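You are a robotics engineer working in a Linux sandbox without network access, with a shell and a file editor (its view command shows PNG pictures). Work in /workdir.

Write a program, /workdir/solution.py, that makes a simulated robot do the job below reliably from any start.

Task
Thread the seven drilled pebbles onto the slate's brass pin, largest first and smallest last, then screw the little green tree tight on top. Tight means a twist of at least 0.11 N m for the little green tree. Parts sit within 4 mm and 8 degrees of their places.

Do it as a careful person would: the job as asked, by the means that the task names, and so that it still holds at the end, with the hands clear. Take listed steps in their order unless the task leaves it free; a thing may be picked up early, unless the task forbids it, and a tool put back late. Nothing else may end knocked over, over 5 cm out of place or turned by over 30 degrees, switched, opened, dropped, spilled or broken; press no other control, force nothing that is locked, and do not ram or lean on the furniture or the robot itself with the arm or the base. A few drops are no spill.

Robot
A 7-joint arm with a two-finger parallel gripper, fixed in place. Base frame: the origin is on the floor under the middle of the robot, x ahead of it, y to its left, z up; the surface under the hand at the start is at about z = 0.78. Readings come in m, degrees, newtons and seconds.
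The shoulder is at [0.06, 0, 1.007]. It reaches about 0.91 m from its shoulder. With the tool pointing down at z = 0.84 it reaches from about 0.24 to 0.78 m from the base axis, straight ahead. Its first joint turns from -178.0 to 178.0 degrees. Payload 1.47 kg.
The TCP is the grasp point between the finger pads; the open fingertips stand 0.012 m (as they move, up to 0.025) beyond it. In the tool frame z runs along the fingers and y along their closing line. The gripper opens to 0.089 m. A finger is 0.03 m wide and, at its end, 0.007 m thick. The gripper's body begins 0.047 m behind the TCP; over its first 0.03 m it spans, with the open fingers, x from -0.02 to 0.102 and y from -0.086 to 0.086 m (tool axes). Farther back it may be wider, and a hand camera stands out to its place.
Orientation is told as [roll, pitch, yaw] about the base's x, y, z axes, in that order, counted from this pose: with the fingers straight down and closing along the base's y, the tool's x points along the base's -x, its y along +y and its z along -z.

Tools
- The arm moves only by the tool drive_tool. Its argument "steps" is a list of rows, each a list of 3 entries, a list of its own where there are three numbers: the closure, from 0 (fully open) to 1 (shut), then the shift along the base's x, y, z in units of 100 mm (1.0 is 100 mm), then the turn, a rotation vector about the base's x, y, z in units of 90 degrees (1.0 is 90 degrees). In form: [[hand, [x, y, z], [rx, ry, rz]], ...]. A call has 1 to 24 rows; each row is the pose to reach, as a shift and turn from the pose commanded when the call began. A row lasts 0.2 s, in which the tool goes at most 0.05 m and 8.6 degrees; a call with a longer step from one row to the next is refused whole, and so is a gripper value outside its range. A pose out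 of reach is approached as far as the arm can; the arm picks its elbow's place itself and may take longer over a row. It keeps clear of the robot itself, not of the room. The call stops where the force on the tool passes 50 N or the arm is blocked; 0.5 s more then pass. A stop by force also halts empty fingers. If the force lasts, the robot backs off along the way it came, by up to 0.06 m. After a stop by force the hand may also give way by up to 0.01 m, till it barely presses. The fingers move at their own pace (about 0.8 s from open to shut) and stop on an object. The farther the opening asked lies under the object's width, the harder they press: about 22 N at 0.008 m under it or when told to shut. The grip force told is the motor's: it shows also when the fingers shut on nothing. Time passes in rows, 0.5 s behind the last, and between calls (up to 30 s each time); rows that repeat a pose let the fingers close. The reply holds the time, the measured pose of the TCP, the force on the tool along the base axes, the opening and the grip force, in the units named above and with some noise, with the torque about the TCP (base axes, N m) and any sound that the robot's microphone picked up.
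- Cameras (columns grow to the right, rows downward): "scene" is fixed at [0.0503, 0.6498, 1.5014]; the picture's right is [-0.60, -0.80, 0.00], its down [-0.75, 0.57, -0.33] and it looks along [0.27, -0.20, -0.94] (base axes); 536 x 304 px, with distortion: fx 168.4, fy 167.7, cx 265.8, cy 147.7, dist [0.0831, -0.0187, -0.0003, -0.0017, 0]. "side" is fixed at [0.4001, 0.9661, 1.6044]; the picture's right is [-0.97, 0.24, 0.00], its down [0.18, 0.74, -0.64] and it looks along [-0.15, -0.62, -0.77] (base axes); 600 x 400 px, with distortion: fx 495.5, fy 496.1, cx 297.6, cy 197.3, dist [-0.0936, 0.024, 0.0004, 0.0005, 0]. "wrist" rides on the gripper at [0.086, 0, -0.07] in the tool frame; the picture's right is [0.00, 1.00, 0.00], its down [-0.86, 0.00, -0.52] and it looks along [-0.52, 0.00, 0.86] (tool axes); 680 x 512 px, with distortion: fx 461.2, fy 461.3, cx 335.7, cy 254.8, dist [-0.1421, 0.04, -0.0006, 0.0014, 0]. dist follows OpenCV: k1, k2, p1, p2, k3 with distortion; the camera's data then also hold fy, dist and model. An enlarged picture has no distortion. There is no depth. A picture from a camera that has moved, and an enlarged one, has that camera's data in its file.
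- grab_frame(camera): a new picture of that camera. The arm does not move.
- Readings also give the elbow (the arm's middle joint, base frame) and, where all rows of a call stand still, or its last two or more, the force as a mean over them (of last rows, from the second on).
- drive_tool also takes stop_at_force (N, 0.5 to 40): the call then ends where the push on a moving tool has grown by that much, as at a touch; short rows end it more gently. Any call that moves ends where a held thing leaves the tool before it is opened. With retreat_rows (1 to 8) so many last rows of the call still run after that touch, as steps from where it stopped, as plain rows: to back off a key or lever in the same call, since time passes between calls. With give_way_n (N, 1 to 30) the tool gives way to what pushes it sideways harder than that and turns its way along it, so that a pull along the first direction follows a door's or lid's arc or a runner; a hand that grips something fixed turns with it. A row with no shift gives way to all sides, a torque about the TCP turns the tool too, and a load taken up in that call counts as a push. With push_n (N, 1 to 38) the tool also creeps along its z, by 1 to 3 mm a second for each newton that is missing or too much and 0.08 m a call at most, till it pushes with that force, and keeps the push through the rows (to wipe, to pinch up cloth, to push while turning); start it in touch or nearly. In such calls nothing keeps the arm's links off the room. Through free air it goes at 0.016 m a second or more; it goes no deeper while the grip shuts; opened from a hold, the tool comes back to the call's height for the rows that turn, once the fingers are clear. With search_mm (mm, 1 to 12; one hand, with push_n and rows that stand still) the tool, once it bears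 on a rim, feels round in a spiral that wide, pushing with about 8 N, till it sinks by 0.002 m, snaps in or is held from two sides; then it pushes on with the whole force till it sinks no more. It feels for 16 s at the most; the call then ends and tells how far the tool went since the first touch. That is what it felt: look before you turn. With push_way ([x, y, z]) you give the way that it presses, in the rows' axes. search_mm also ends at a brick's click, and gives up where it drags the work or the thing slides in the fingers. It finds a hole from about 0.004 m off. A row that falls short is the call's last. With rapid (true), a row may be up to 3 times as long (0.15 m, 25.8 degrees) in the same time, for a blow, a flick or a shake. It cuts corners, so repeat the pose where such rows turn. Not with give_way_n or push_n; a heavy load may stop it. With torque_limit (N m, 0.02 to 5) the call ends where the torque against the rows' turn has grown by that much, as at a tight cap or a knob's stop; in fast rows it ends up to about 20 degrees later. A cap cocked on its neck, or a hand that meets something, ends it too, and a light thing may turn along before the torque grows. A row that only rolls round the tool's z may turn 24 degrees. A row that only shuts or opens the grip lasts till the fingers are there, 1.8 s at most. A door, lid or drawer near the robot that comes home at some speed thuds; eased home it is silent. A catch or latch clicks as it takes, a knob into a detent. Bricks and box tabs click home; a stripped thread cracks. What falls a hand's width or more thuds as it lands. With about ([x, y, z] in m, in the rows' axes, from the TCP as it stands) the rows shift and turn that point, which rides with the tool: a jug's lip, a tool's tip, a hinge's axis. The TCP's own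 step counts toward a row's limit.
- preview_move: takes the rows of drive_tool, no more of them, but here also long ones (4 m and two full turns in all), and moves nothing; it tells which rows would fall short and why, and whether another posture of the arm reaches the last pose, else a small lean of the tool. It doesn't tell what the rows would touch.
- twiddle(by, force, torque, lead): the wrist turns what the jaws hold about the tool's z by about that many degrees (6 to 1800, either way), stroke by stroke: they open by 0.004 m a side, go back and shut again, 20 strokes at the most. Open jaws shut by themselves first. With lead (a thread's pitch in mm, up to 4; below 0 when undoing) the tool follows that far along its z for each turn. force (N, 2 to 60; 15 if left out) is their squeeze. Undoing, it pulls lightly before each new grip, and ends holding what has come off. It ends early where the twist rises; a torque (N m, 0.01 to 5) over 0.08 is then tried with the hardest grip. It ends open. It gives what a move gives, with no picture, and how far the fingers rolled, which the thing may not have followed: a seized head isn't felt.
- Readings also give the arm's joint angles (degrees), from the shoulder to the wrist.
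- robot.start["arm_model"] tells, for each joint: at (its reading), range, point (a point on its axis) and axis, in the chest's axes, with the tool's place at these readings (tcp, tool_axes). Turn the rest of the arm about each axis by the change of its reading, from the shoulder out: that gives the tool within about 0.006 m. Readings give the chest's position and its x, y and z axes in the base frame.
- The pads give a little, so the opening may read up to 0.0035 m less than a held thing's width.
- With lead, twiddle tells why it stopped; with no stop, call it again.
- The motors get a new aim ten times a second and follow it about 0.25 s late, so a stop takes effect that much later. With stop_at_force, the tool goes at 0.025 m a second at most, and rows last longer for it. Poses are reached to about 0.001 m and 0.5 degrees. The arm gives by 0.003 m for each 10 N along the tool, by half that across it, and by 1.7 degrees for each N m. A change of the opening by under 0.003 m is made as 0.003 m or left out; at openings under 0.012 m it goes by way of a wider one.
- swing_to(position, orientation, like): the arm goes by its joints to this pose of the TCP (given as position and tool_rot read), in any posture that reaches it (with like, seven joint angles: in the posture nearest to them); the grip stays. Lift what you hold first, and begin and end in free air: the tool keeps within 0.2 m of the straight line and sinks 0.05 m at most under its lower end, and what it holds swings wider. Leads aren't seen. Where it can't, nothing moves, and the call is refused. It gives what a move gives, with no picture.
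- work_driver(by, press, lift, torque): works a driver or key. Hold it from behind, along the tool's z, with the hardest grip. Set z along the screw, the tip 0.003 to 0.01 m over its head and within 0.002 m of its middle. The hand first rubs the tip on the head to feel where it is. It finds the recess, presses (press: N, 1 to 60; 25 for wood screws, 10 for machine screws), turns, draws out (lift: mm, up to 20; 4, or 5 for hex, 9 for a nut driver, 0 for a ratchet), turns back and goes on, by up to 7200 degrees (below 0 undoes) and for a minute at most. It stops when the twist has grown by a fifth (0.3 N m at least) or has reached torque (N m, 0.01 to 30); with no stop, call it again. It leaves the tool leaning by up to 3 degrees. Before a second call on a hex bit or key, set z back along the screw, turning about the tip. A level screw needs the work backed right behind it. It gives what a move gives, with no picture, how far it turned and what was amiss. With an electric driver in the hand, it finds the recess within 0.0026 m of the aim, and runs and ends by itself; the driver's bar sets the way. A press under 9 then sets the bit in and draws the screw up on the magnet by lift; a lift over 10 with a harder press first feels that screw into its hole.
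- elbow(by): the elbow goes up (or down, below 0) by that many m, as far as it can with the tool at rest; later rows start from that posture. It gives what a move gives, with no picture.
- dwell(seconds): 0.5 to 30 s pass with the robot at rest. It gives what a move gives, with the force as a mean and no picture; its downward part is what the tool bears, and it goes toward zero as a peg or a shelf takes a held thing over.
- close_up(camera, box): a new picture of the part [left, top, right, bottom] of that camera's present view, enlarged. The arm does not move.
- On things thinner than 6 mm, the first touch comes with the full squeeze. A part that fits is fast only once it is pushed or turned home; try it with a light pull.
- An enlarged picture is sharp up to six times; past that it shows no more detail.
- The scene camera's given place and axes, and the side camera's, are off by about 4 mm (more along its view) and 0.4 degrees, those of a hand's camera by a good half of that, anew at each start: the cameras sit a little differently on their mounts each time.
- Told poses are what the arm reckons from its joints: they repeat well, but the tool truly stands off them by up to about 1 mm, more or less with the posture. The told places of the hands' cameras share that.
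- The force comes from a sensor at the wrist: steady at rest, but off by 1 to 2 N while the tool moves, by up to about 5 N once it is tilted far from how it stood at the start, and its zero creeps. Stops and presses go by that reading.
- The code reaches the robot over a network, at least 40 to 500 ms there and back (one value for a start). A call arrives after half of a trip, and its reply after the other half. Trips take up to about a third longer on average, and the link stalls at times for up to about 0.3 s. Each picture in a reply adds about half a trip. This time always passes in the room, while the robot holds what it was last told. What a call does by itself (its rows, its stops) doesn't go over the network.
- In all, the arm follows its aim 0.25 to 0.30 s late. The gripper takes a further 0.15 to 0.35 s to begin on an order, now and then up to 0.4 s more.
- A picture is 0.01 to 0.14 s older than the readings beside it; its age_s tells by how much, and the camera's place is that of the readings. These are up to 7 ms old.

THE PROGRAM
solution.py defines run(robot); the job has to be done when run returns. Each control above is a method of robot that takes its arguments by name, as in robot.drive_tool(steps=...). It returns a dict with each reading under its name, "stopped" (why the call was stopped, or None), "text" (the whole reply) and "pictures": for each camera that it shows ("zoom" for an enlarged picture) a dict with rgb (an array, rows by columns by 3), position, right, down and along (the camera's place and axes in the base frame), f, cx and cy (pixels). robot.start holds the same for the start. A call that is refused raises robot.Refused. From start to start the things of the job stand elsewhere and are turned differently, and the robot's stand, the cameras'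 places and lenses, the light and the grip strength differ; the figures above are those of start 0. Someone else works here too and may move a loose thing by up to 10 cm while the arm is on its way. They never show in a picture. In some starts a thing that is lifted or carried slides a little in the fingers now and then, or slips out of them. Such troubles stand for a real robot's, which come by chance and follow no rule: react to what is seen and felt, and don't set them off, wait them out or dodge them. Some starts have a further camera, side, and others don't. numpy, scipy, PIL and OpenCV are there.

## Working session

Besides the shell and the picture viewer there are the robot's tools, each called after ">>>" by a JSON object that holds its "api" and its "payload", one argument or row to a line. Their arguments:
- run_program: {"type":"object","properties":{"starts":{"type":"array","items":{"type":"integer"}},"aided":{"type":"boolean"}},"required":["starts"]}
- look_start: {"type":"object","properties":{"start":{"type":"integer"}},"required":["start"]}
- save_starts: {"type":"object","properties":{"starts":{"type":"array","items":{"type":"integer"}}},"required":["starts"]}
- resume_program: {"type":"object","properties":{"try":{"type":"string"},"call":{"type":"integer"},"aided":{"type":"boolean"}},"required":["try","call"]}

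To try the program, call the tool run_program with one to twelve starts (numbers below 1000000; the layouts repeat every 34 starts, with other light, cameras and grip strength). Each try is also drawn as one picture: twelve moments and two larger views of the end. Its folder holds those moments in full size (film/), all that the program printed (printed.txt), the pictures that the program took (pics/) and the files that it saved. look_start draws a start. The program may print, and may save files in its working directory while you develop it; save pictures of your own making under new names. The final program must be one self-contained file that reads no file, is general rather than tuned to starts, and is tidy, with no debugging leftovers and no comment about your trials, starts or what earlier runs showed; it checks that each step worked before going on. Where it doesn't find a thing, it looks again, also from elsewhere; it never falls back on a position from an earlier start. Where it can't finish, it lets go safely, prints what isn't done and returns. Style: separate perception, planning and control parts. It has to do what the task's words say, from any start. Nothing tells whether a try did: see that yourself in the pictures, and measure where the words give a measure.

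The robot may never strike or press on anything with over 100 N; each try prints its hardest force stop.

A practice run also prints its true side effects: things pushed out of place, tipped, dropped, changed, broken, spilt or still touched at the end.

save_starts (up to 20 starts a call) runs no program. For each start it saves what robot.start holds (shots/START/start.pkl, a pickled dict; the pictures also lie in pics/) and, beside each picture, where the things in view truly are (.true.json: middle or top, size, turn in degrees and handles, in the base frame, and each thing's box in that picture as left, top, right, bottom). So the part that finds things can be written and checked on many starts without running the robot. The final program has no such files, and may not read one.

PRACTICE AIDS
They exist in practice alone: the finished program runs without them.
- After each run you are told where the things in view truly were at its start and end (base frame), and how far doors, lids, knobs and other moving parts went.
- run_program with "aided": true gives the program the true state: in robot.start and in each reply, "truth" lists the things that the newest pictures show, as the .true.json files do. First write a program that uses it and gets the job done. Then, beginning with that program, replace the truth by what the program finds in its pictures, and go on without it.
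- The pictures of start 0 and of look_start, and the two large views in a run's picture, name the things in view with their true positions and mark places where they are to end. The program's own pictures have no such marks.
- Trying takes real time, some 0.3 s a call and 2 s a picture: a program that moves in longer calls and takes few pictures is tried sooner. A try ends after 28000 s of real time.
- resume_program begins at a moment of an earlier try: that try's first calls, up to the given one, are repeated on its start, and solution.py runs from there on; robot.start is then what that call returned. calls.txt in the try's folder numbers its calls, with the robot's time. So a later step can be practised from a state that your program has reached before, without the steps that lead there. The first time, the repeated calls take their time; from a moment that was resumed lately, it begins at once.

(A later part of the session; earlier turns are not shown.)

```bash
cd /workdir; cat src/head.py src/a_facts.py src/b_geometry.py src/c_perception.py
```

```text
"""Threads seven drilled pebbles onto the slate's pin and screws the little tree on top."""
from dataclasses import dataclass, replace
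from itertools import product

import cv2
import numpy as np
from scipy import ndimage
from scipy.optimize import least_squares
from scipy.spatial.transform import Rotation

# ---------------------------------------------------------------- the things of the job

BENCH_Z = 0.78
SLATE_TOP = BENCH_Z + 0.0235
SLATE_RADIUS = 0.072
PIN_TOP = BENCH_Z + 0.1545
PIN_RADIUS = 0.003
HOLE_RADIUS = 0.00375
NUT_RADIUS, NUT_LENGTH = 0.0127, 0.015
CROWN_RADIUS, CROWN_AT = 0.022, 0.0515     # the crown's middle lies that far from the nut's
TREE_LENGTH = 0.070
NUT_ENTRY = 0.0065          # the nut slides that far onto the pin before its thread takes
TREE = "tree"
TREE_SLOPE = 10.0           # a lying tree rests on its nut and its wider crown


def oval_radius(length, width, angle):
    """The radius of a pebble's outline, a slightly squared ellipse, at an angle (degrees) from its long axis."""
    a = np.radians(angle)
    return (np.abs(2 * np.cos(a) / length) ** 2.3 + np.abs(2 * np.sin(a) / width) ** 2.3) ** (-1 / 2.3)


@dataclass(frozen=True)
class Kind:
    """One of the pebbles; tint is (log red/green, log blue/green)."""
    name: str
    length: float
    width: float
    height: float
    tint: tuple

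    def radius(self, angle):
        """Distance from the hole to the outline, at an angle (degrees) from the long axis."""
        return oval_radius(self.length, self.width, angle)

    def extent(self, angle):
        """Width between two jaws that close along that angle from the long axis."""
        around = np.arange(0, 360, 3.0)
        return float(2 * (self.radius(around) * np.cos(np.radians(around - angle))).max())


KINDS = (                   # largest first
    Kind("grey", 0.085, 0.0564, 0.019, (0.05, -0.03)),
    Kind("red", 0.076, 0.0515, 0.018, (0.76, -0.33)),
    Kind("white", 0.066, 0.0465, 0.018, (0.06, -0.07)),
    Kind("green", 0.057, 0.0415, 0.017, (-0.30, -0.32)),
    Kind("black", 0.050, 0.0369, 0.017, (0.05, -0.01)),
    Kind("yellow", 0.042, 0.0319, 0.016, (0.22, -0.60)),
    Kind("blue", 0.035, 0.0273, 0.016, (-0.10, 0.30)),
)

# ---------------------------------------------------------------- geometry

UP = np.array([0.0, 0.0, 1.0])
TOOL_DOWN = np.diag([-1.0, 1.0, -1.0])
FULL_OPENING = 0.0887


def heading(degrees):
    """Level unit vector that points to this azimuth."""
    a = np.radians(degrees)
    return np.array([np.cos(a), np.sin(a), 0.0])


def azimuth(vector):
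    return float(np.degrees(np.arctan2(vector[1], vector[0])))


def wrap(degrees, period=360.0):
    return (degrees + period / 2) % period - period / 2


def at_height(point, z):
    return np.array([point[0], point[1], z])


def level_distance(a, b):
    return float(np.hypot(a[0] - b[0], a[1] - b[1]))


def tool_axes(az, lean):
    """Tool axes with the camera's side to azimuth az and the fingers leaning that way.

    The jaws' closing line stays level at every lean.
    """
    t = np.radians(lean)
    z = heading(az) * np.sin(t) - UP * np.cos(t)
    x = heading(az) * np.cos(t) + UP * np.sin(t)
    return np.stack([x, np.cross(z, x), z], axis=1)


def attitude_of(axes):
    """Azimuth and lean of tool axes, as tool_axes takes them."""
    az = azimuth([-axes[1, 1], axes[0, 1]])
    return az, float(np.degrees(np.arctan2(axes[:, 2] @ heading(az), -axes[2, 2])))


def axes_of(tool_rot):
    return Rotation.from_euler("xyz", tool_rot, degrees=True).as_matrix() @ TOOL_DOWN


def tool_rot_of(axes):
    return Rotation.from_matrix(axes @ TOOL_DOWN).as_euler("xyz", degrees=True)


def fingertip(opening):
    """How far the fingertips stand beyond the TCP; the fingers swing on 55 mm links."""
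    return np.sqrt(0.055 ** 2 - (opening / 2 - 0.009) ** 2) - 0.0299


class Kinematics:
    """The arm's joints as the robot tells them, in the base frame."""

    def __init__(self, start):
        model = start["arm_model"]
        chest, turn = np.array(start["chest position"]), np.array(start["chest axes"])
        self.at = np.array(model["at"])
        self.low, self.high = np.array(model["range"]).T
        self.points = chest + np.array(model["point"]) @ turn
        self.axes = np.array(model["axis"]) @ turn
        self.axes /= np.linalg.norm(self.axes, axis=1, keepdims=True)
        self.tcp = chest + np.array(model["tcp"]) @ turn
        self.tool = axes_of(start["tool_rot"])
        self.shoulder = self.points[0]

    def radial(self, point):
        """Azimuth of a point as seen from the shoulder."""
        return azimuth(point - self.shoulder)

    def forward(self, joints):
        """TCP, tool axes, and each joint's point and axis."""
        turns = Rotation.from_rotvec(self.axes * np.radians(joints - self.at)[:, None]).as_matrix()
        turn, shift = np.eye(3), np.zeros(3)
        points, axes = np.empty((7, 3)), np.empty((7, 3))
        for i in range(7):
            points[i], axes[i] = turn @ self.points[i] + shift, turn @ self.axes[i]
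            turn = turn @ turns[i]
            shift = points[i] - turn @ self.points[i]
        return turn @ self.tcp + shift, turn @ self.tool, points, axes

    def solve(self, tcp, axes, seed, margin=8.0):
        """Joint angles near seed for this pose, or None."""
        joints = np.array(seed, float)
        weight = np.array([1, 1, 0.35, 1, 1, 1, 1])
        for _ in range(40):
            place, tool, points, lines = self.forward(joints)
            miss = np.r_[tcp - place, 0.2 * Rotation.from_matrix(axes @ tool.T).as_rotvec()]
            if np.linalg.norm(miss) < 3e-4:
                return joints
            jacobian = np.vstack([np.cross(lines, place - points).T, 0.2 * lines.T]) * weight
            step = weight * (jacobian.T @ np.linalg.solve(jacobian @ jacobian.T + 1e-4 * np.eye(6), miss))
            step *= min(1.0, 0.4 / np.abs(step).max())
            joints = np.clip(joints + np.degrees(step), self.low + margin, self.high - margin)
        return None

    def postures(self, tcp, az, lean):
        """Elbow-up postures for this pose, the least strained first."""
        axes = tool_axes(az, lean)
        wrist = self.radial(tcp - 0.25 * axes[:, 2])
        aside = wrap(az - wrist)
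        found = []
        for roll, bend in ((0, 50), (0, -30), (70, 50), (-70, 50), (70, -50), (-70, -50)):
            joints = self.solve(tcp, axes, [wrist, 10, 0, 115, roll, bend, np.clip(-aside - roll, -160, 160)])
            if joints is not None and all(np.abs(joints - other).max() > 25 for other in found):
                found.append(joints)
        return sorted(found, key=self.strain)

    def strain(self, joints):
        """Grows toward the joints' ends, with a swung-out elbow and with a stretched arm."""
        room = np.minimum(joints - self.low, self.high - joints)
        return float((np.maximum(0, 35 - room) ** 2).sum() / 500 + (joints[2] / 60) ** 2
                     + (joints[4] / 120) ** 2 + (max(0, 55 - joints[3]) / 20) ** 2)


# ---------------------------------------------------------------- perception

class View:
    """One picture with the camera's place and lens; shift and turn correct the told mount."""

    def __init__(self, picture, shift=(0, 0, 0), turn=(0, 0, 0)):
        told = np.stack([picture["right"], picture["down"], picture["along"]], axis=1)
        self.picture = picture
        self.position = picture["position"] + told @ np.asarray(shift, float)
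        self.axes = told @ Rotation.from_rotvec(turn).as_matrix()
        self.focal = np.array([picture["f"], picture.get("fy", picture["f"])])
        self.centre = np.array([picture["cx"], picture["cy"]])
        self.dist = np.array(picture.get("dist", np.zeros(5)), float)
        self.hidden = []            # outlines of what is left out of the picture
        self.hand = None            # TCP and tool axes as the picture was taken

    def project(self, points):
        """Pixels (column, row) of points; NaN for points far outside the lens's field."""
        local = (np.asarray(points, float) - self.position) @ self.axes
        depth = np.where(local[..., 2] > 1e-3, local[..., 2], np.nan)
        a, b = local[..., 0] / depth, local[..., 1] / depth
        r2 = np.where(a * a + b * b < 2.0, a * a + b * b, np.nan)
        k1, k2, p1, p2, k3 = self.dist
        bulge = 1 + r2 * (k1 + r2 * (k2 + r2 * k3))
        u = a * bulge + 2 * p1 * a * b + p2 * (r2 + 2 * a * a)
        v = b * bulge + p1 * (r2 + 2 * b * b) + 2 * p2 * a * b
        return np.stack([u, v], axis=-1) * self.focal + self.centre

    def slide(self, point, z):
        """The point at height z on the line of sight through point."""
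        ray = point - self.position
        return self.position + ray * (z - self.position[2]) / ray[..., 2:]

    def slant(self, point):
        """Tangent of the angle between the line of sight to point and the vertical."""
        return level_distance(point, self.position) / (self.position[2] - point[2])

    def in_hand(self, point):
        """A point in the tool frame."""
        tcp, axes = self.hand
        return axes.T @ (point - tcp)

    def hide_hand(self, opening):
        """Leaves the fingers and the palm out of the picture."""
        tcp, axes = self.hand
        inner, tip = opening / 2 - 0.002, fingertip(opening) + 0.003
        finger = [(inner, tip), (inner + 0.013, tip), (inner, -0.04), (inner + 0.032, -0.04)]
        bodies = [[(x, side * y, z) for x in (-0.018, 0.018) for y, z in finger] for side in (1, -1)]
        bodies.append([(x, y, z) for x in (-0.03, 0.03) for y in (-0.05, 0.05) for z in (-0.046, -0.06)])
        for corners in bodies:
            pixels = self.project(tcp + np.array(corners) @ axes.T)
            pixels = pixels[np.isfinite(pixels).all(axis=1)]
            if len(pixels) > 2:
                self.hidden.append(cv2.convexHull(np.round(pixels).astype(np.int32)))

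    def colours(self, points, grain=0.0):
        """Log colours at a 2-D array of points, smoothed over grain (m); NaN where unseen."""
        image = self.picture["rgb"].astype(np.float32)
        spread = grain * self.focal[0] / np.linalg.norm(points.mean(axis=(0, 1)) - self.position)
        if spread > 0.4:
            image = cv2.GaussianBlur(image, (0, 0), spread)
        image = np.log(image + 8)
        for outline in self.hidden:
            cv2.fillConvexPoly(image, outline, (np.nan,) * 3)
        pixels = np.nan_to_num(self.project(points), nan=-10).astype(np.float32)
        return cv2.remap(image, pixels[..., 0], pixels[..., 1], cv2.INTER_LINEAR,
                         borderMode=cv2.BORDER_CONSTANT, borderValue=(np.nan,) * 3)


def square_grid(centre, half, step, az=0.0):
    """Level grid of points; its columns run along az."""
    ticks = np.arange(-round(half / step), round(half / step) + 1) * step
    return centre + ticks[None, :, None] * heading(az) + ticks[:, None, None] * heading(az + 90)


def polar_grid(centre, angles, radii):
    ways = np.array([heading(angle) for angle in angles])
    return centre + ways[:, None, :] * np.asarray(radii)[None, :, None]


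def tint(colours):
    return colours[..., [0, 2]] - colours[..., 1:2]


def off_colour(kind, tints):
    """How far tints lie from this pebble's, which glare may fade; infinite where another's fits clearly better."""
    offs = {each: np.min([np.linalg.norm(tints - fade * np.array(each.tint), axis=-1) for fade in (1, 0.8, 0.6)], axis=0)
            for each in KINDS}
    return np.where(offs[kind] < np.min(list(offs.values()), axis=0) + 0.08, offs[kind], np.inf)


def is_grey(colours):
    t = tint(colours)
    return (t[..., 0] > -0.12) & (t[..., 0] < 0.24) & (np.abs(t[..., 1]) < 0.2)


def is_brass(colours):
    t = tint(colours)
    return (t[..., 1] < -0.35) & (t[..., 0] > -0.05) & (t[..., 0] < -0.62 * t[..., 1])


def is_leaf(colours):
    t = tint(colours)
    return (t[..., 0] < -0.25) & (t[..., 1] < -0.2)


def is_wood(colours):
    t = tint(colours)
    return (t[..., 0] > 0.17) & (t[..., 1] > -1.6 * t[..., 0]) & (t[..., 1] < 0.03)


def ring_mean(image, inner, outer):
    """Mean of image over a ring (radii in cells) round each cell."""
    y, x = np.ogrid[-int(outer):int(outer) + 1, -int(outer):int(outer) + 1]
    ring = ((np.hypot(x, y) >= inner) & (np.hypot(x, y) <= outer)).astype(np.float32)
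    return cv2.filter2D(image.astype(np.float32), -1, ring / ring.sum(), borderType=cv2.BORDER_CONSTANT)


def peaks(score, least, apart, most):
    """Cells (row, column) of the highest local maxima, the best first."""
    score = np.nan_to_num(score, nan=-np.inf)
    cells = np.argwhere((score >= ndimage.maximum_filter(score, 2 * apart + 1)) & (score > least))
    chosen = []
    for cell in sorted(map(tuple, cells), key=lambda cell: -score[cell]):
        if all(np.hypot(cell[0] - other[0], cell[1] - other[1]) > apart for other in chosen):
            chosen.append(cell)
        if len(chosen) == most:
            break
    return chosen


def best_first(things):
    return sorted(things, key=lambda thing: -thing.score)


@dataclass
class Stray:
    """A thing that stands, leans or is wedged in, so that it has to be drawn clear before it can be taken."""
    place: np.ndarray
    edge: float = None      # azimuth of the long axis, for a pebble that stands on its edge


@dataclass
class Pebble:
    """A pebble that lies flat."""
    kind: Kind
    place: np.ndarray       # the middle of the hole's upper end
    yaw: float              # azimuth of the long axis
    score: float

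    @property
    def name(self):
        return self.kind.name

    @property
    def sure(self):
        return self.score > 0.28

    def columns(self):
        """Upright cylinders (x, y, top, radius) that cover it."""
        reach = (self.kind.length - self.kind.width) / 2 * heading(self.yaw)
        return [(*(self.place + share * reach), self.kind.width / 2) for share in (-1, 0, 1)]

    def found_again(self, view):
        """This pebble as a view from close by shows it, or None."""
        pebbles = find_pebbles(view, self.place, 0.02, [self.kind])
        if not pebbles:
            return None
        return replace(pebbles[0], yaw=self.yaw + wrap(pebbles[0].yaw - self.yaw, 180))


def find_pebbles(view, centre, half, kinds=KINDS):
    """The drilled pebbles that lie on the bench round centre, the best match first."""
    points = square_grid(at_height(centre, BENCH_Z + 0.016), half, 0.001)
    light = view.colours(points, 0.0005).max(axis=2)
    unseen = ndimage.maximum_filter(np.isnan(light), 9)
    light = np.nan_to_num(light)
    blurred = cv2.GaussianBlur(light, (0, 0), 1.2)
    around = np.min([np.roll(blurred, np.round(7.5 * heading(a)[:2]).astype(int), axis=(0, 1))
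                     for a in range(0, 360, 30)], axis=0)
    depth = np.where(unseen, 0, around - blurred)
    darkness = np.where(depth > 0.1, ring_mean(light, 5, 8) - ring_mean(light, 0, 3), 0)
    matches = [match_outline(view, points[cell], BENCH_Z, kinds) for cell in peaks(darkness, 0.2, 8, 40)]
< truncated lines 368-429 >
...s squared complex normals, which match edges of either sign."""
    angles = np.arange(0, 360, 5.0)
    unit = oval_radius(1, 1, angles) * np.exp(1j * np.radians(angles))
    rim = (length * unit.real + 1j * width * unit.imag) * np.exp(1j * np.radians(yaw))
    normals = 1j * (np.roll(rim, 1) - np.roll(rim, -1))
    kernel = np.zeros((65, 65), np.complex64)
    cells = np.round(rim + 32 + 32j)
    np.add.at(kernel, (cells.imag.astype(int), cells.real.astype(int)), (normals / np.abs(normals)) ** 2 / len(rim))
    return kernel


def find_slates(view, centre, half):
    """Places where the slate may stand, as (score, tip of its pin): a grey patch under a brass tip."""
    points = square_grid(at_height(centre, SLATE_TOP - 0.008), half, 0.002)
    colours = view.colours(points, 0.001)
    seen = np.isfinite(colours[..., 0])
    grey = is_grey(colours) & (colours[..., 1] < 5.4)
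    within = ring_mean(grey, 12, 27) / np.maximum(ring_mean(seen, 12, 27), 0.75)
    beyond = ring_mean(grey, 36, 44) / np.maximum(ring_mean(seen, 36, 44), 0.3)
    brass = is_brass(view.colours(points + (PIN_TOP - 0.005 - points[0, 0, 2]) * UP, 0.0005))
    tips = ndimage.maximum_filter(ring_mean(brass, 0, 1), 9)
    patch = cv2.GaussianBlur(within - beyond, (0, 0), 2)
    return [(float(patch[cell] + 0.5 * tips[cell]), at_height(points[cell], PIN_TOP))
            for cell in peaks(patch, 0.45, 25, 3)]


def rim_strength(colours, radius, angles):
    """For each cell, how much of a circle (radius in cells) round it runs along a colour edge."""
    colours = cv2.GaussianBlur(colours, (0, 0), 1.2)
    slopes = np.gradient(colours, axis=(0, 1))
    total = np.zeros(colours.shape[:2], np.float32)
    for angle in angles:
        x, y = heading(angle)[:2]
        across = np.nan_to_num(np.linalg.norm(x * slopes[1] + y * slopes[0], axis=2))
        shift = np.float32([[1, 0, -radius * x], [0, 1, -radius * y]])
        total += cv2.warpAffine((across / (across + 0.06)).astype(np.float32), shift, total.shape[::-1])
    return total / len(angles)


def find_pin(view, near, half):
    """The pin's tip, seen from above within half of near and taken at near's height, or None."""
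    step = 0.0001
    points = square_grid(near - 0.001 * UP, half + PIN_RADIUS, step)
    colours = view.colours(points)
    angles = np.arange(0, 360, 10.0)
    if view.slant(near) > 0.03:                         # the shaft joins the tip's nearer side
        angles = azimuth(near - view.position) + np.linspace(-95, 95, 25)
    brass = is_brass(colours) | (colours[..., 1] > 5.5)
    score = rim_strength(colours, PIN_RADIUS / step, angles) * ring_mean(brass, 0, 0.85 * PIN_RADIUS / step)
    cell = np.unravel_index(score.argmax(), score.shape)
    dbg('   pin score %.2f' % score[cell], points[cell], 'slant %.2f' % view.slant(near))
    return points[cell] + 0.001 * UP if score[cell] > 0.3 else None


def fit_mount(sightings):
    """The camera's true shift and turn on the hand, from (view, pin's tip) seen in several poses."""
    pixels = [view.project(tip) for view, tip in sightings]
    first = sightings[0][1]

    def misfit(x):
        errors = []
        for (view, tip), pixel in zip(sightings, pixels):
            seen = View(view.picture, x[:3], x[3:6]).project(first + x[6:]) - pixel
            errors.append(seen / view.focal * np.linalg.norm(tip - view.position) / 0.00025)
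        return np.r_[np.concatenate(errors), x[:3] / 0.003, x[3:6] / 0.004, x[8] / 0.001]

    fit = least_squares(misfit, np.zeros(9), loss="soft_l1", x_scale=0.001)
    dbg('   mount', fit.x * 1000, 'res', fit.fun[:-7] * 0.25)
    return fit.x[:3], fit.x[3:6], first + fit.x[6:]


@dataclass
class Tree:
    """The tree as it lies on its side."""
    nut: np.ndarray         # the middle of the nut
    yaw: float              # azimuth from the nut to the crown
    score: float
    name = TREE

    @property
    def place(self):
        return self.along(CROWN_AT / 2)

    @property
    def sure(self):
        return self.score > 0.62

    def along(self, distance):
        """The point on the tree's axis that far from the nut's middle."""
        slope = np.radians(TREE_SLOPE)
        return self.nut + distance * (np.cos(slope) * heading(self.yaw) + np.sin(slope) * UP)

    def columns(self):
        """Upright cylinders (x, y, top, radius) that cover it."""
        return [(*(self.along(distance) + radius * UP), radius) for distance, radius
                in ((0, NUT_RADIUS), (CROWN_AT / 2, 0.006), (CROWN_AT, CROWN_RADIUS))]

    def found_again(self, view):
        """The tree as a view from close by shows it, or None."""
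        trees = find_trees(view, self.place, 0.075)
        if not trees:
            return None
        return replace(trees[0], yaw=self.yaw + wrap(trees[0].yaw - self.yaw))


def is_foliage(view, points):
    """Where a millimetre grid of points shows speckled green."""
    colours = view.colours(points, 0.0004)
    light = np.nan_to_num(colours[..., 1], nan=4.5)
    rough = ring_mean(np.abs(light - cv2.GaussianBlur(light, (0, 0), 2)) > 0.09, 0, 4)
    return is_leaf(colours) & (rough > 0.25)


def find_trees(view, centre, half):
    """Brass nuts on the bench with a green crown at the right distance, the best match first."""
    points = square_grid(at_height(centre, BENCH_Z + 0.016), half, 0.001)
    crown = is_foliage(view, points + 0.010 * UP)
    brass = is_brass(view.colours(points, 0.0004))
    nuts = ring_mean(brass, 0, 8) - ring_mean(brass, 15, 20)
    trees = []
    for cell in peaks(nuts, 0.3, 15, 12):
        offsets = points[crown] - points[cell]
        distance = np.hypot(offsets[:, 0], offsets[:, 1])
        near = offsets[(distance > 0.035) & (distance < 0.072)]
        if len(near) < 100:
            continue
        middle = np.median(near, axis=0)
        bunched = (np.linalg.norm(near - middle, axis=1) < 0.026).sum()
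        score = float(nuts[cell] * min(1.0, bunched / 300))
        if score > 0.3:
            rough = Tree(at_height(points[cell], BENCH_Z + NUT_RADIUS + 0.001), azimuth(middle), score)
            trees.append(centre_tree(view, rough))
    return best_first(filter(None, trees))


def centre_tree(view, tree):
    """The tree, placed by its nut's free end and its crown's middle; None if the nut hasn't the right size."""
    points = square_grid(tree.nut, 0.028, 0.0004)
    brass = ndimage.binary_opening(is_brass(view.colours(points, 0.0002)), np.ones((4, 4)))
    blobs, count = ndimage.label(ndimage.binary_closing(brass, np.ones((6, 6))))
    crown = square_grid(tree.along(CROWN_AT), 0.032, 0.0004)
    leaves = crown[is_leaf(view.colours(crown, 0.0002))]
    if not count or len(leaves) < 200:
        return None
    nut = points[blobs == 1 + np.bincount(blobs.ravel())[1:].argmax()]
    around = np.radians(np.arange(0, 360, 10))[:, None]
    for _ in range(2):
        way, side = heading(tree.yaw), heading(tree.yaw + 90)
        rim = np.cos(around) * side + np.sin(around) * np.cross(tree.along(1) - tree.nut, side)
        rim = view.slide(tree.along(-NUT_LENGTH / 2) + NUT_RADIUS * rim, tree.nut[2])
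        along = np.percentile(nut @ way, 0.5) - (rim @ way).min()
        flanks = np.percentile((nut - tree.nut) @ side, (1, 99))
        skew = np.percentile((leaves - tree.nut) @ side, (0.5, 99.5)).mean() - flanks.mean()
        tree = Tree(tree.nut + along * way + flanks.mean() * side, tree.yaw + np.degrees(skew / CROWN_AT), tree.score)
    return tree if 0.015 < np.ptp(flanks) < 0.032 else None


def find_stray_trees(view, centre, half):
    """Patches of foliage that may be the tree's crown, the densest first."""
    points = square_grid(at_height(centre, BENCH_Z + 0.033), half, 0.001)
    density = cv2.GaussianBlur(ring_mean(is_foliage(view, points), 0, 1000 * CROWN_RADIUS), (0, 0), 4)
    return [Stray(points[cell]) for cell in peaks(density, 0.04, 30, 12)]


def find_hole(view, near):
    """The middle of the lower end of the held pebble's hole, seen from straight above, or None."""
    step, chamfer = 0.00012, 0.002 * UP
    points = square_grid(near + chamfer, 0.018, step)
    colours = view.colours(points)
    score = rim_strength(colours, HOLE_RADIUS / step, np.arange(0, 360, 10.0))
    cell = np.unravel_index(score.argmax(), score.shape)
    dbg('   hole score %.2f' % score[cell], (points[cell] - near) * 1000)
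    return points[cell] - chamfer if score[cell] > 0.57 else None


def find_held_nut(view, near, az):
    """The middle of the held nut's lower end, taken at near's height, by the rear part of its rim; or None."""
    step = 0.0002
    points = square_grid(near, 0.009 + NUT_RADIUS, step, az)
    middle = len(points) // 2
    score = rim_strength(view.colours(points), NUT_RADIUS / step, np.linspace(135, 225, 31))[middle]
    found = peaks(score[None], 0.85 * score.max(), 5, 3)
    dbg('   nut', [(round(float(score[c]), 2), round((c - middle) * step * 1000, 1)) for _, c in peaks(score[None], 0.3, 5, 4)])
    return points[middle, min(found)[1]] if score.max() > 0.4 else None


def shows_crown(view, middle):
    """Whether the tree's crown stands round middle, seen from above."""
    points = square_grid(middle, 0.04, 0.001)
    leaves = points[is_leaf(view.colours(points, 0.0004))]
    dbg('   crown', len(leaves), (np.median(leaves, axis=0) - middle) * 1000 if len(leaves) else '')
    return len(leaves) > 300 and level_distance(np.median(leaves, axis=0), middle) < 0.012


class Ground:
    """A map of the bench from many views: where it is bare, and how near the clutter is."""
    STEP, HALF = 0.005, 1.1

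    def __init__(self, shoulder):
        self.points = square_grid(at_height(shoulder, BENCH_Z), self.HALF, self.STEP)
        self.seen = np.zeros(self.points.shape[:2], int)
        self.wood = np.zeros_like(self.seen)
        self.bare = np.ones(self.seen.shape, bool)
        self.room = np.ones(self.seen.shape)
        self.beyond_stand = np.linalg.norm(self.points[..., :2] - shoulder[:2], axis=2) > 0.56

    def add(self, view):
        colours = view.colours(self.points, 0.002)
        self.seen += np.isfinite(colours[..., 0])
        self.wood += is_wood(colours)

    def mark_clutter(self, columns):
        """Clutter is every sizeable patch that isn't wood, apart from the known things' columns."""
        free = 2 * self.wood >= np.maximum(self.seen, 1)
        for x, y, _, radius in columns:
            free |= np.hypot(self.points[..., 0] - x, self.points[..., 1] - y) < radius + 0.014
        self.bare = ring_mean(free, 0, 3) > 0.65
        patches = ndimage.binary_opening(~free & (self.seen > 0) & self.beyond_stand, np.ones((5, 5)))
        if patches.any():
            self.room = ndimage.distance_transform_edt(~patches) * self.STEP

    def cells(self, points):
        cells = np.round((points[..., :2] - self.points[0, 0, :2]) / self.STEP).astype(int)
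        cells = np.clip(cells, 0, len(self.room) - 1)
        return cells[..., 1], cells[..., 0]

    def room_at(self, points):
        """Level distance from each point to the nearest clutter."""
        return self.room[self.cells(points)]

    def is_bare(self, point):
        return self.bare[self.cells(point)]


class Scene:
    """What is known of the job's things."""

    def __init__(self, shoulder):
        self.ground = Ground(shoulder)
        self.loose = {}             # name: Pebble or Tree, for what lies about
        self.last_seen = {}         # name: place, kept when a thing is lost
        self.stacked = []           # the kinds on the pin, from the bottom up
        self.tree_on_pin = False
        self.pin = np.array([np.nan, np.nan, PIN_TOP])      # its tip
        self.pin_lost = False
        self.bench_places = []      # where things have lain, so there is bench

    def wanted(self):
        """Names of the things that are not on the pin yet."""
        return [kind.name for kind in KINDS if kind not in self.stacked] + ([] if self.tree_on_pin else [TREE])

    def note(self, view, centre, half):
        """Takes in the wanted things that a view shows lying on the bench, and gives them, the best match first."""
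        found = [thing for thing in find_pebbles(view, centre, half) + find_trees(view, centre, half)
                 if thing.name in self.wanted() and self.is_credible(view, thing)]
        for thing in reversed(found):
            known = self.loose.get(thing.name)
            moved = known and thing.sure and level_distance(thing.place, known.place) > 0.015
            if known is None or moved or thing.score > known.score:
                self.keep(thing)
        return found

    def keep(self, thing):
        self.loose[thing.name], self.last_seen[thing.name] = thing, thing.place
        dbg_thing(thing.name, thing)

    def is_credible(self, view, thing):
        """A doubtful match counts only on bare bench, and none counts on the slate or in the stack's picture."""
        points = np.array(thing.columns())[:, :3]
        on_cairn = any(level_distance(point, self.pin) < SLATE_RADIUS - 0.012 or self.behind_stack(view, point)
                       for point in points)
        return not on_cairn and (thing.sure or all(map(self.ground.is_bare, points)))

    def behind_stack(self, view, point):
        return any(level_distance(view.slide(point, top), self.pin) < radius - 0.004
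                   for _, _, top, radius in self.cairn_columns()[1:])

    def strays(self, view, centre, half, name):
        """What a view shows that may be this thing in an awkward pose, the best match first."""
        if name == TREE:
            found = find_stray_trees(view, centre, half)
        else:
            found = find_stray_pebbles(view, centre, half, next(kind for kind in KINDS if kind.name == name))
        others = self.loose_columns(but=name)
        dbg('   strays', [(np.round(s.place[:2], 3).tolist(), s.edge, bool(self.ground.is_bare(s.place))) for s in found])
        return [stray for stray in found
                if self.ground.is_bare(stray.place) and not self.behind_stack(view, stray.place)
                and all(level_distance(stray.place, column) > column[3] - 0.004 for column in others)]

    def level(self):
        """Height of the stack's top."""
        return SLATE_TOP + sum(kind.height for kind in self.stacked)

    def top(self):
        """Height of the tallest of the job's things."""
        return self.pin[2] + (TREE_LENGTH if self.tree_on_pin else 0)

    def cairn_columns(self):
        x, y, _ = self.pin
        tops = SLATE_TOP + np.cumsum([kind.height for kind in self.stacked])
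        return ([(x, y, SLATE_TOP - 0.003, SLATE_RADIUS - 0.006), (x, y, self.pin[2], PIN_RADIUS + 0.004)]
                + [(x, y, top, kind.length / 2) for top, kind in zip(tops, self.stacked)])

    def loose_columns(self, but=None):
        return [column for name, thing in self.loose.items() if name != but for column in thing.columns()]
```

```bash
cd /workdir; sed -n 150,235p src/c_perception.py; cat src/d_planning.py
```

```text
    yaw: float              # azimuth of the long axis
    score: float

    @property
    def name(self):
        return self.kind.name

    @property
    def sure(self):
        return self.score > 0.28

    def columns(self):
        """Upright cylinders (x, y, top, radius) that cover it."""
        reach = (self.kind.length - self.kind.width) / 2 * heading(self.yaw)
        return [(*(self.place + share * reach), self.kind.width / 2) for share in (-1, 0, 1)]

    def found_again(self, view):
        """This pebble as a view from close by shows it, or None."""
        pebbles = find_pebbles(view, self.place, 0.02, [self.kind])
        if not pebbles:
            return None
        return replace(pebbles[0], yaw=self.yaw + wrap(pebbles[0].yaw - self.yaw, 180))


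def find_pebbles(view, centre, half, kinds=KINDS):
    """The drilled pebbles that lie on the bench round centre, the best match first."""
    points = square_grid(at_height(centre, BENCH_Z + 0.016), half, 0.001)
    light = view.colours(points, 0.0005).max(axis=2)
    unseen = ndimage.maximum_filter(np.isnan(light), 9)
    light = np.nan_to_num(light)
    blurred = cv2.GaussianBlur(light, (0, 0), 1.2)
    around = np.min([np.roll(blurred, np.round(7.5 * heading(a)[:2]).astype(int), axis=(0, 1))
                     for a in range(0, 360, 30)], axis=0)
    depth = np.where(unseen, 0, around - blurred)
    darkness = np.where(depth > 0.1, ring_mean(light, 5, 8) - ring_mean(light, 0, 3), 0)
    matches = [match_outline(view, points[cell], BENCH_Z, kinds) for cell in peaks(darkness, 0.2, 8, 40)]
    return best_first(pebble for pebble in matches if pebble and pebble.score > 0.15)


def match_outline(view, hole, floor, kinds=KINDS):
    """The pebble whose colour and outline are seen round this hole, or None."""
    angles, radii = np.arange(0, 360, 5.0), np.arange(0.004, 0.052, 0.0005)
    middle = at_height(hole, floor + 0.009)
    points = polar_grid(middle, angles, radii)
    colours = view.colours(points, 0.0003)
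    colours[np.linalg.norm(points - view.slide(hole, middle[2]), axis=2) < 0.006] = np.nan
    face = colours[:, radii < 0.0125]
    if np.isnan(face).mean() > 0.7:
        return None
    face_tint = np.nanmedian(tint(face), axis=(0, 1))
    change = np.roll(colours, -2, axis=1) - np.roll(colours, 2, axis=1)
    edge = np.hypot(change.mean(axis=2), 2.5 * np.linalg.norm(tint(change), axis=2))
    edge[:, :2] = edge[:, -2:] = np.nan
    seen = np.isfinite(edge)
    edge = np.nan_to_num(edge ** 2 / (edge ** 2 + 0.2 ** 2))
    on_outline = 0.5 * (edge + ndimage.maximum_filter1d(edge, 5, axis=1))
    within = np.maximum.accumulate(edge, axis=1)
    away = view.slant(middle) * np.cos(np.radians(angles - azimuth(middle - view.position)))
    flank = 0.004 * away ** 2 - 0.0015 * away          # a slanting look shows the pebble's side too
    yaws, rays = np.arange(0, 180, 3.0), np.arange(len(angles))
    best = None
    for kind in kinds:
        off = off_colour(kind, face_tint)
        if off > 0.3:
            continue
        outline = kind.radius(angles[None] - yaws[:, None]) + flank + 0.0003
        cells = np.minimum(np.round((outline - radii[0]) / 0.0005).astype(int), len(radii) - 1)
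        visible = seen[rays, cells]
        fit = (on_outline[rays, cells] - 0.8 * within[rays, cells - 10]) * visible
        scores = fit.sum(axis=1) / np.maximum(visible.sum(axis=1), 0.85 * len(angles)) - 0.3 * off
        if best is None or scores.max() > best.score:
            best = Pebble(kind, at_height(hole, floor + kind.height - 0.001),
                          float(yaws[scores.argmax()]), float(scores.max()))
    return best if best and best.score > 0.1 else None


def find_stray_pebbles(view, centre, half, kind):
    """Ovals of this pebble's colour, of any shape that it can show from above, the best match first."""
    step = 0.0015
    points = square_grid(at_height(centre, BENCH_Z + 0.021), half, step)
    colours = view.colours(points, 0.0005)
    down, across = np.gradient(np.dstack([colours.mean(axis=2), 2.5 * tint(colours)]), axis=(0, 1))
    slopes = np.nan_to_num(across + 1j * down)
    edges = ((slopes ** 2).sum(axis=2) / ((np.abs(slopes) ** 2).sum(axis=2) + 0.04 ** 2)).astype(np.complex64)
    best, edge_yaws = np.zeros(edges.shape, np.float32), np.full(edges.shape, None)
    for yaw, length, width in product(range(0, 180, 12), kind.length * np.array([0.86, 0.93, 1.0, 1.08]),


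# ---------------------------------------------------------------- planning

THREAD_LEAN = 49.0      # the camera looks down the held pebble's hole; the pin passes between it and the palm
JAW_ROOM = 0.016        # the jaws come down that much wider than the thing
DRAG = 0.045            # a stray is drawn that far
HEADROOM = 0.028        # the hand travels that high over the tallest of the job's things


@dataclass
class Pose:
    tcp: np.ndarray
    az: float
    lean: float

    @property
    def axes(self):
        return tool_axes(self.az, self.lean)

    def at(self, z):
        return Pose(at_height(self.tcp, z), self.az, self.lean)


def pose_with(offset, point, az, lean):
    """The pose that brings a point of the hand (offset, in the tool frame) to point."""
    return Pose(point - tool_axes(az, lean) @ offset, az, lean)


@dataclass
class Grasp:
    pose: Pose
    width: float
    fits_pin: bool          # False where the thing can only be taken to a handier place
    joints: np.ndarray = None   # the posture at travelling height

    @property
    def opening(self):
        return min(FULL_OPENING, self.width + JAW_ROOM)

    def resembles(self, other):
        return (self.pose.lean == other.pose.lean and abs(wrap(self.pose.az - other.pose.az)) < 25
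                and level_distance(self.pose.tcp, other.pose.tcp) < 0.02)

    def following(self, before, after):
        """This grasp, made for a thing seen as before, on the same thing seen as after."""
        turn = after.yaw - before.yaw
        tcp = after.place + Rotation.from_euler("z", turn, degrees=True).apply(self.pose.tcp - before.place)
        return replace(self, pose=Pose(tcp, self.pose.az + turn, self.pose.lean))


def hand_spheres(opening):
    """Spheres (x, y, z, radius in the tool frame) that cover the hand."""
    half, tip = opening / 2, fingertip(opening)
    one_side = [(x, half + 0.004, tip - back, 0.005) for x in (-0.011, 0, 0.011) for back in (0.004, 0.016, 0.028)]
    one_side += [(0, half + 0.010, tip - 0.038, 0.015), (0, half + 0.026, -0.05, 0.017),
                 (0, half / 2 + 0.035, -0.075, 0.02), (0.004, 0.02, -0.072, 0.028),
                 (-0.044, 0.012, -0.094, 0.016), (-0.044, 0.012, -0.112, 0.016)]
    middle = [(0, 0, -0.11, 0.04), (0, 0, -0.15, 0.042), (0, 0, -0.195, 0.046), (0, 0, -0.245, 0.056),
              (0.055, 0, -0.10, 0.016), (0.094, 0, -0.083, 0.025)]
    return np.array(middle + [(x, side * y, z, r) for x, y, z, r in one_side for side in (1, -1)])


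def lowest(tcp, axes, spheres):
    return float((tcp[2] + spheres[:, :3] @ axes[2] - spheres[:, 3]).min())


def pebble_grasp(pebble, az, lean):
    """The pads' lower corners just clear the floor, and the pads hold the pebble's girth at its middle."""
    width = pebble.kind.extent(az + 90 - pebble.yaw)
    slope, girth = np.radians(max(abs(lean), 0.1)), pebble.kind.height / 2 - 0.001
    behind = girth * np.tan(slope)
    ahead = min(girth / np.tan(slope), 0.03 / np.cos(slope) - behind)
    side = 1 if lean >= 0 else -1
    corner = at_height(pebble.place, BENCH_Z + 0.0015) - side * (ahead - behind) / 2 * heading(az)
    pose = pose_with(np.array([-0.015 * side, 0, fingertip(width) - 0.0005]), corner, az, lean)
    return Grasp(pose, width, lean == THREAD_LEAN)


def pebble_grasps(pebble):
    """Ways to take a pebble, each with a cost."""
    for lean, cost in ((THREAD_LEAN, 0), (25, 5), (0, 5), (-20, 5.5)):
        for turn in (0, 180) + ((90, 270) if pebble.kind.length < 0.08 else ()):
            for skew in (0,) if turn % 180 else (0, -8, 8):
                grasp = pebble_grasp(pebble, pebble.yaw + turn + skew, lean)
                yield cost + 1.5 * bool(turn % 180) + 0.6 * bool(skew), grasp


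def tree_grasp(tree, az, lean, fits_pin):
    """The fingertips just clear the floor; for the pin, the nut's free end lies at the pads' edge."""
    x, slope = -0.0085 if fits_pin else 0.0, np.radians(lean)
    deepest = 0.015 * abs(np.sin(slope)) + fingertip(2 * NUT_RADIUS) * np.cos(slope)
    under_tcp = BENCH_Z + 0.0008 + deepest - tree.nut[2]
    nut = np.array([x, 0, (x * np.sin(slope) + under_tcp) / np.cos(slope)])
    return Grasp(pose_with(nut, tree.nut, az, lean), 2 * NUT_RADIUS, fits_pin)


def tree_grasps(tree):
    """Ways to take the tree by its nut, each with a cost; only with the crown ahead can it be turned upright."""
    for lean, cost in ((-10, 0), (-20, 0.7), (0, 1.0)):
        yield cost, tree_grasp(tree, tree.yaw, lean, True)
    for turn, lean in ((0, 15), (180, -15), (180, 10), (180, 35)):
        yield 5, tree_grasp(tree, tree.yaw + turn, lean, False)


class Planner:
    """Chooses grasps, postures and ways for the scene as it is known."""

    def __init__(self, kinematics, scene):
        self.kinematics, self.scene = kinematics, scene
        self.tried = []             # grasps already tried on the thing at hand
        self.drags = 0              # how often that thing has been drawn clear

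    def travel_height(self, pose):
        """Height of the TCP at which the hand, so turned, passes over all of the job's things."""
        return self.scene.top() + HEADROOM - lowest(np.zeros(3), pose.axes, hand_spheres(0.03))

    def crowding(self, pose, opening, columns):
        """Cost of the hand's nearness to things and clutter when it comes down to pose; infinite if it hits."""
        spheres = hand_spheres(opening)
        centres, radii = pose.tcp + spheres[:, :3] @ pose.axes.T, spheres[:, 3]
        gap = 1.0
        for x, y, top, radius in columns:
            aside = np.maximum(0, np.hypot(centres[:, 0] - x, centres[:, 1] - y) - radius)
            gap = min(gap, (np.hypot(aside, np.maximum(0, centres[:, 2] - top)) - radii).min())
        low = centres[:, 2] - radii < BENCH_Z + 0.145
        room = (self.scene.ground.room_at(centres) - radii)[low].min(initial=1.0)
        if gap < 0:
            return np.inf
        return 3 * max(0, 1 - gap / 0.012) ** 2 + 4 * max(0, 1 - room / 0.065) ** 2

    def reach_down(self, pose, joints):
        """(cost, posture at travelling height) of the best way to go straight down to pose and up again."""
        best = (np.inf, None)
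        heights = np.linspace(pose.tcp[2], max(pose.tcp[2], self.travel_height(pose)), 4)[1:]
        for posture in self.kinematics.postures(pose.tcp, pose.az, pose.lean)[:3]:
            strain = self.kinematics.strain(posture)
            for z in heights:
                posture = self.kinematics.solve(at_height(pose.tcp, z), pose.axes, posture)
                if posture is None:
                    break
                strain = max(strain, self.kinematics.strain(posture))
            else:
                cost = strain + np.abs(posture - joints).sum() / 600
                best = min(best, (cost, posture), key=lambda option: option[0])
        return best

    def cheapest(self, options, joints):
        """Of (cost, pose, result) options, the result that costs least with the arm's strain, and its posture."""
        best = (np.inf, None, None)
        for cost, pose, result in sorted(options, key=lambda option: option[0]):
            if cost >= best[0]:
                break
            strain, posture = self.reach_down(pose, joints)
            if cost + strain < best[0]:
                best = (cost + strain, result, posture)
        dbg('   cheapest %.2f' % best[0])
        return best[1:]

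    def grasp(self, thing, joints):
        """The best way to take a loose thing; None if there is none, or too many have failed where it lies."""
        failures = sum(level_distance(grasp.pose.tcp, thing.place) < 0.035 for grasp in self.tried)
        if failures >= (3 if thing.sure else 1):
            return None
        columns = self.scene.cairn_columns() + self.scene.loose_columns(but=thing.name)
        options = []
        for cost, grasp in tree_grasps(thing) if thing.name == TREE else pebble_grasps(thing):
            cost += self.crowding(grasp.pose, grasp.opening, columns) + 2.5 * sum(map(grasp.resembles, self.tried))
            options.append((cost, grasp.pose, grasp))
        grasp, posture = self.cheapest(options, joints)
        return grasp and replace(grasp, joints=posture)

    def bench_spots(self):
        """Places that are surely on the bench: where things have lain, and halfway between those."""
        places = self.scene.bench_places
        return [(a + b) / 2 for i, a in enumerate(places) for b in places[:i + 1]]

    def room_round(self, spot):
        """Level distance from a spot to the nearest thing."""
        gaps = [level_distance(spot, column) - column[3]
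                for column in self.scene.cairn_columns() + self.scene.loose_columns()]
        return min(*gaps, self.scene.ground.room_at(spot))

    def drag(self, stray, joints):
        """Pose, posture over it and stroke with which the shut fingertips draw a stray toward free bench."""
        def awkwardness(az):
            landing = stray.place + DRAG * heading(az)
            astray = min(level_distance(landing, spot) for spot in self.bench_spots())
            rolling = 0 if stray.edge is None else np.cos(np.radians(az - stray.edge)) ** 2
            return astray + 2 * max(0, 0.06 - self.room_round(landing)) + 0.15 * rolling

        stroke = DRAG * heading(sorted(range(0, 360, 30), key=awkwardness)[self.drags % 3])
        columns = self.scene.cairn_columns() + self.scene.loose_columns()
        options = []
        for az, lean in product(range(0, 360, 30), (0, 25, 45)):
            corner = np.array([-0.015 if lean else 0, 0, fingertip(0)])
            poses = [pose_with(corner, at_height(stray.place, SLATE_TOP + 0.005) + share * stroke, az, lean)
                     for share in (0, 0.5, 1)]
            farthest = max(poses, key=lambda pose: level_distance(pose.tcp, self.kinematics.shoulder))
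            options.append((max(self.crowding(pose, 0, columns) for pose in poses) + lean / 60, farthest, poses[0]))
        return *self.cheapest(options, joints), stroke

    def over_pin(self, offset, lean, z, opening, joints):
        """Pose and posture for lowering the hand's point offset down the pin to height z.

        The hand stays turned aside from the arm, whose wrist would otherwise stand straight.
        """
        pin, columns, options = self.scene.pin, self.scene.loose_columns(), []
        for side, aside in product((1, -1), (35, 50, 65, 85, 105)):
            pose = pose_with(offset, at_height(pin, z), self.kinematics.radial(pin) + side * aside, lean)
            options.append((self.crowding(pose, opening, columns) + max(0, aside - 65) / 40, pose, pose))
        return self.cheapest(options, joints)

    def sighting(self, pose, mount, past):
        """Pose, shifted so that the camera sees the pin's tip right behind the point past (tool frame)."""
        eye, ray = pose.tcp + pose.axes @ mount, pose.axes @ (past - mount)
        seen = eye + ray * (self.scene.pin[2] - eye[2]) / ray[2]
        return Pose(pose.tcp + self.scene.pin - seen, pose.az, pose.lean)

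    def set_down(self, grasp, joints):
        """Pose and posture that put the held thing on a free place, from which it is easily taken again."""
        columns = self.scene.cairn_columns() + self.scene.loose_columns()
        options = []
        for spot in self.bench_spots():
            room = self.room_round(spot)
            awkward = (abs(level_distance(spot, self.kinematics.shoulder) - 0.52) / 0.12) ** 2
            for aside in (-40, 40) if room > 0.05 else ():
                pose = Pose(at_height(spot, grasp.pose.tcp[2]), self.kinematics.radial(spot) + aside, grasp.pose.lean)
                again = Pose(at_height(spot, BENCH_Z + 0.027), pose.az, THREAD_LEAN)
                cost = sum(self.crowding(each, grasp.opening, columns) for each in (pose, again))
                options.append((cost + awkward + 30 * max(0, 0.1 - room), pose, pose))
        return self.cheapest(options, joints)

    def strokes(self, z):
        """First pose, posture over it and angle of the strokes that turn the crown, at height z; or None."""
        middle = at_height(self.scene.pin, z)
        radial = self.kinematics.radial(middle)
        best = (np.inf, None)
        for lean, sweep in product((0, 12, 24, 36, 48), (96, 64)):
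            for posture in self.kinematics.postures(middle, radial, lean)[:1]:
                ends = [self.kinematics.solve(middle, tool_axes(radial + side * sweep / 2, lean), posture)
                        for side in (1, -1)]
                pose = Pose(middle, radial + sweep / 2, lean)
                over = pose.at(self.travel_height(pose))
                ends.append(None if ends[0] is None else self.kinematics.solve(over.tcp, over.axes, ends[0]))
                if all(end is not None for end in ends):
                    cost = max(map(self.kinematics.strain, ends)) + lean / 24 + 200 / sweep
                    best = min(best, (cost, (pose, ends[2], sweep)), key=lambda option: option[0])
        return best[1]

    def route(self, start, goal, spheres, floor, stray, depth=3):
        """Postures to swing through, so that the hand stays over floor and within stray of the straight way."""
        poses = [self.kinematics.forward(start + share * (goal - start))[:2] for share in np.linspace(0, 1, 11)]
        places = np.array([tcp for tcp, _ in poses])
        lows = [lowest(tcp, axes, spheres) for tcp, axes in poses]
        off_line = np.linalg.norm(places - np.linspace(places[0], places[-1], 11), axis=1).max()
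        clear = min(lows) > min(floor, lows[0] - 0.003, lows[-1] - 0.003)
        sinks = min(places[0, 2], places[-1, 2]) - places[:, 2].min()
        if clear and off_line < stray and sinks < 0.035:
            return [goal]
        if depth == 0:
            return [goal] if clear else None
        halfway, axes = (places[0] + places[-1]) / 2, poses[5][1]
        for rise in (0.02, 0.08):
            point = halfway + max(0, floor + rise - lowest(halfway, axes, spheres)) * UP
            middle = self.kinematics.solve(point, axes, (start + goal) / 2)
            first = middle is not None and self.route(start, middle, spheres, floor, stray, depth - 1)
            second = first and self.route(middle, goal, spheres, floor, stray, depth - 1)
            if second:
                return first + second
        return None

    def hub(self, point):
        """A high, easy posture on this point's side of the robot."""
        radial = self.kinematics.radial(point)
        tcp = at_height(self.kinematics.shoulder, 1.08) + 0.48 * heading(radial)
        return self.kinematics.postures(tcp, radial, 15)[0]
```

```bash
cd /workdir; cat src/e_control.py
```

```text
# ---------------------------------------------------------------- control

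class Trouble(Exception):
    """A step didn't work; the job goes on from a fresh look."""


class Arm:
    """Moves the hand, and keeps the pose last commanded, from which drive_tool counts its rows."""

    def __init__(self, robot):
        self.robot = robot
        self.reading = robot.start
        self.closure = 0.0
        self.held = None            # the grasp, while there is a thing between the jaws
        self.tcp, self.axes = self.measured()

    def measured(self):
        return np.array(self.reading["position"]), axes_of(self.reading["tool_rot"])

    def point(self, offset):
        """Where a point of the hand (tool frame) is."""
        tcp, axes = self.measured()
        return tcp + axes @ offset

    def offset(self, point):
        """A point in the tool frame."""
        tcp, axes = self.measured()
        return axes.T @ (point - tcp)

    @property
    def pose(self):
        return Pose(self.tcp, *attitude_of(self.axes))

    @property
    def joints(self):
        return np.array(self.reading["joint angles"])

    @property
    def opening(self):
        return self.reading["opening"]

    @property
    def force(self):
        return np.array(self.reading.get("mean force", self.reading["wrist_force"]))

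    def check_hold(self):
        if self.held and self.opening < self.held.width - 0.012:
            self.held = None
            raise Trouble("it slipped out of the fingers")

    def drive(self, poses, **options):
        """Drives through (tcp, axes) poses; False if the robot stopped on the way."""
        for first in range(0, len(poses), 24):
            part = poses[first:first + 24]
            rows = [[self.closure, ((tcp - self.tcp) * 10).tolist(),
                     (Rotation.from_matrix(axes @ self.axes.T).as_rotvec(degrees=True) / 90).tolist()]
                    for tcp, axes in part]
            self.reading = self.robot.drive_tool(steps=rows, **options)
            dbg_move('drive', self.reading, options)
            short = bool(self.reading["stopped"]) or "out of reach" in self.reading["text"]
            self.tcp, self.axes = self.stopping_place([(self.tcp, self.axes)] + part) if short else part[-1]
            self.check_hold()
            if short:
                return False
        return True

    def stopping_place(self, poses):
        """The commanded pose after a stop: on the rows' line, as far along as the hand got."""
        tcp, axes = self.measured()
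        between = [(a + share * (b - a), Rotation.from_matrix(p + share * (q - p)).as_matrix())
                   for (a, p), (b, q) in zip(poses, poses[1:]) for share in np.linspace(0, 1, 21)]
        misses = [np.linalg.norm(a - tcp) + 0.05 * np.linalg.norm(p - axes) for a, p in between]
        return between[np.argmin(misses)] if min(misses) < 0.004 else (tcp, axes)

    def move(self, goal, step=0.04, turn=7.5, rest=1, **options):
        """Goes straight to a pose, or to a place of the TCP; False if the robot stopped on the way."""
        tcp, axes = (goal.tcp, goal.axes) if isinstance(goal, Pose) else (goal, self.axes)
        rotation = Rotation.from_matrix(axes @ self.axes.T).as_rotvec()
        rows = int(np.ceil(max(1, np.linalg.norm(tcp - self.tcp) / step, np.degrees(np.linalg.norm(rotation)) / turn)))
        poses = [(self.tcp + share * (tcp - self.tcp), Rotation.from_rotvec(share * rotation).as_matrix() @ self.axes)
                 for share in np.arange(1, rows + 1) / rows]
        return self.drive(poses + poses[-1:] * rest, **options)

    def go(self, goal, **options):
        """Like move, where a stop on the way is a trouble."""
        if not self.move(goal, **options):
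            raise Trouble("the hand was stopped on its way")

    def bring(self, offset, point, **options):
        """Shifts the hand so that a point of it (tool frame) comes to point."""
        self.go(point - self.axes @ offset, **options)

    def wipe(self, stroke, force):
        """Shifts the hand by stroke while it presses down with this force."""
        self.move(self.tcp + stroke, step=0.003, push_n=force, push_way=[0, 0, -1])
        self.tcp = self.measured()[0]

    def set_jaws(self, opening):
        """Sets the opening that the next rows ask for."""
        self.closure = float(np.clip(1 - opening / FULL_OPENING, 0, 1))

    def jaws(self, opening):
        self.set_jaws(opening)
        self.drive([(self.tcp, self.axes)] * 3)

    def feel(self):
        """The force at rest."""
        self.drive([(self.tcp, self.axes)] * 4)
        return self.force

    def twist(self, count):
        """The torque about the vertical at rest, as the mean of the last reading and further ones."""
        readings = [self.reading["moment"][2]]
        while len(readings) < count:
            self.drive([(self.tcp, self.axes)])
            readings.append(self.reading["moment"][2])
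        return float(np.mean(readings))

    def swing(self, tcp, axes, joints):
        self.reading = self.robot.swing_to(position=tcp.tolist(), orientation=tool_rot_of(axes).tolist(),
                                           like=joints.tolist())
        dbg_move('swing', self.reading, np.round(joints))
        self.tcp, self.axes = self.measured() if self.reading["stopped"] else (tcp, axes)
        self.check_hold()
        if self.reading["stopped"]:
            raise Trouble("the arm was stopped in a swing")


class Camera:
    """The wrist camera, with the correction of its mount."""

    def __init__(self, robot, arm):
        self.robot, self.arm = robot, arm
        self.lens = robot.start["pictures"]["wrist"]
        self.correction = (np.zeros(3), np.zeros(3))
        self.mount_axes = arm.measured()[1].T @ View(self.lens).axes
        self.told_mounts = [arm.offset(self.lens["position"])]

    @property
    def mount(self):
        """The camera's told place in the tool frame; the arm creeps between a reading and a picture, hence the mean."""
        return np.mean(self.told_mounts, axis=0)

    def view(self, reply, name):
        picture, axes = reply["pictures"][name], self.arm.measured()[1]
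        self.told_mounts.append(self.arm.offset(picture["position"]))
        view = View(picture, *self.correction)
        view.hand = (picture["position"] - axes @ self.mount, axes)
        view.hide_hand(self.arm.opening)
        dbg_view(view, dict(self.arm.reading, truth=reply.get('truth')), (view.hand[0] - self.arm.tcp) * 1000)
        return view

    def whole(self):
        return self.view(self.robot.grab_frame(camera="wrist"), "wrist")

    def close_up(self, point, radius):
        """An enlarged view of what lies within radius of point."""
        right, down, along = (self.arm.measured()[1] @ self.mount_axes).T
        told = dict(self.lens, position=self.arm.point(self.mount), right=right, down=down, along=along)
        guess = View(told, *self.correction)
        rows, columns = self.lens["rgb"].shape[:2]
        high = np.clip(guess.focal[0] * radius / ((point - guess.position) @ along), rows / 12, rows / 2)
        half = np.array([high * columns / rows, high])
        middle = np.clip(np.nan_to_num(guess.project(point)), half, np.array([columns, rows]) - half)
        box = [int(edge) for edge in (*(middle - half), *(middle + half))]
        return self.view(self.robot.close_up(camera="wrist", box=box), "zoom")
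```

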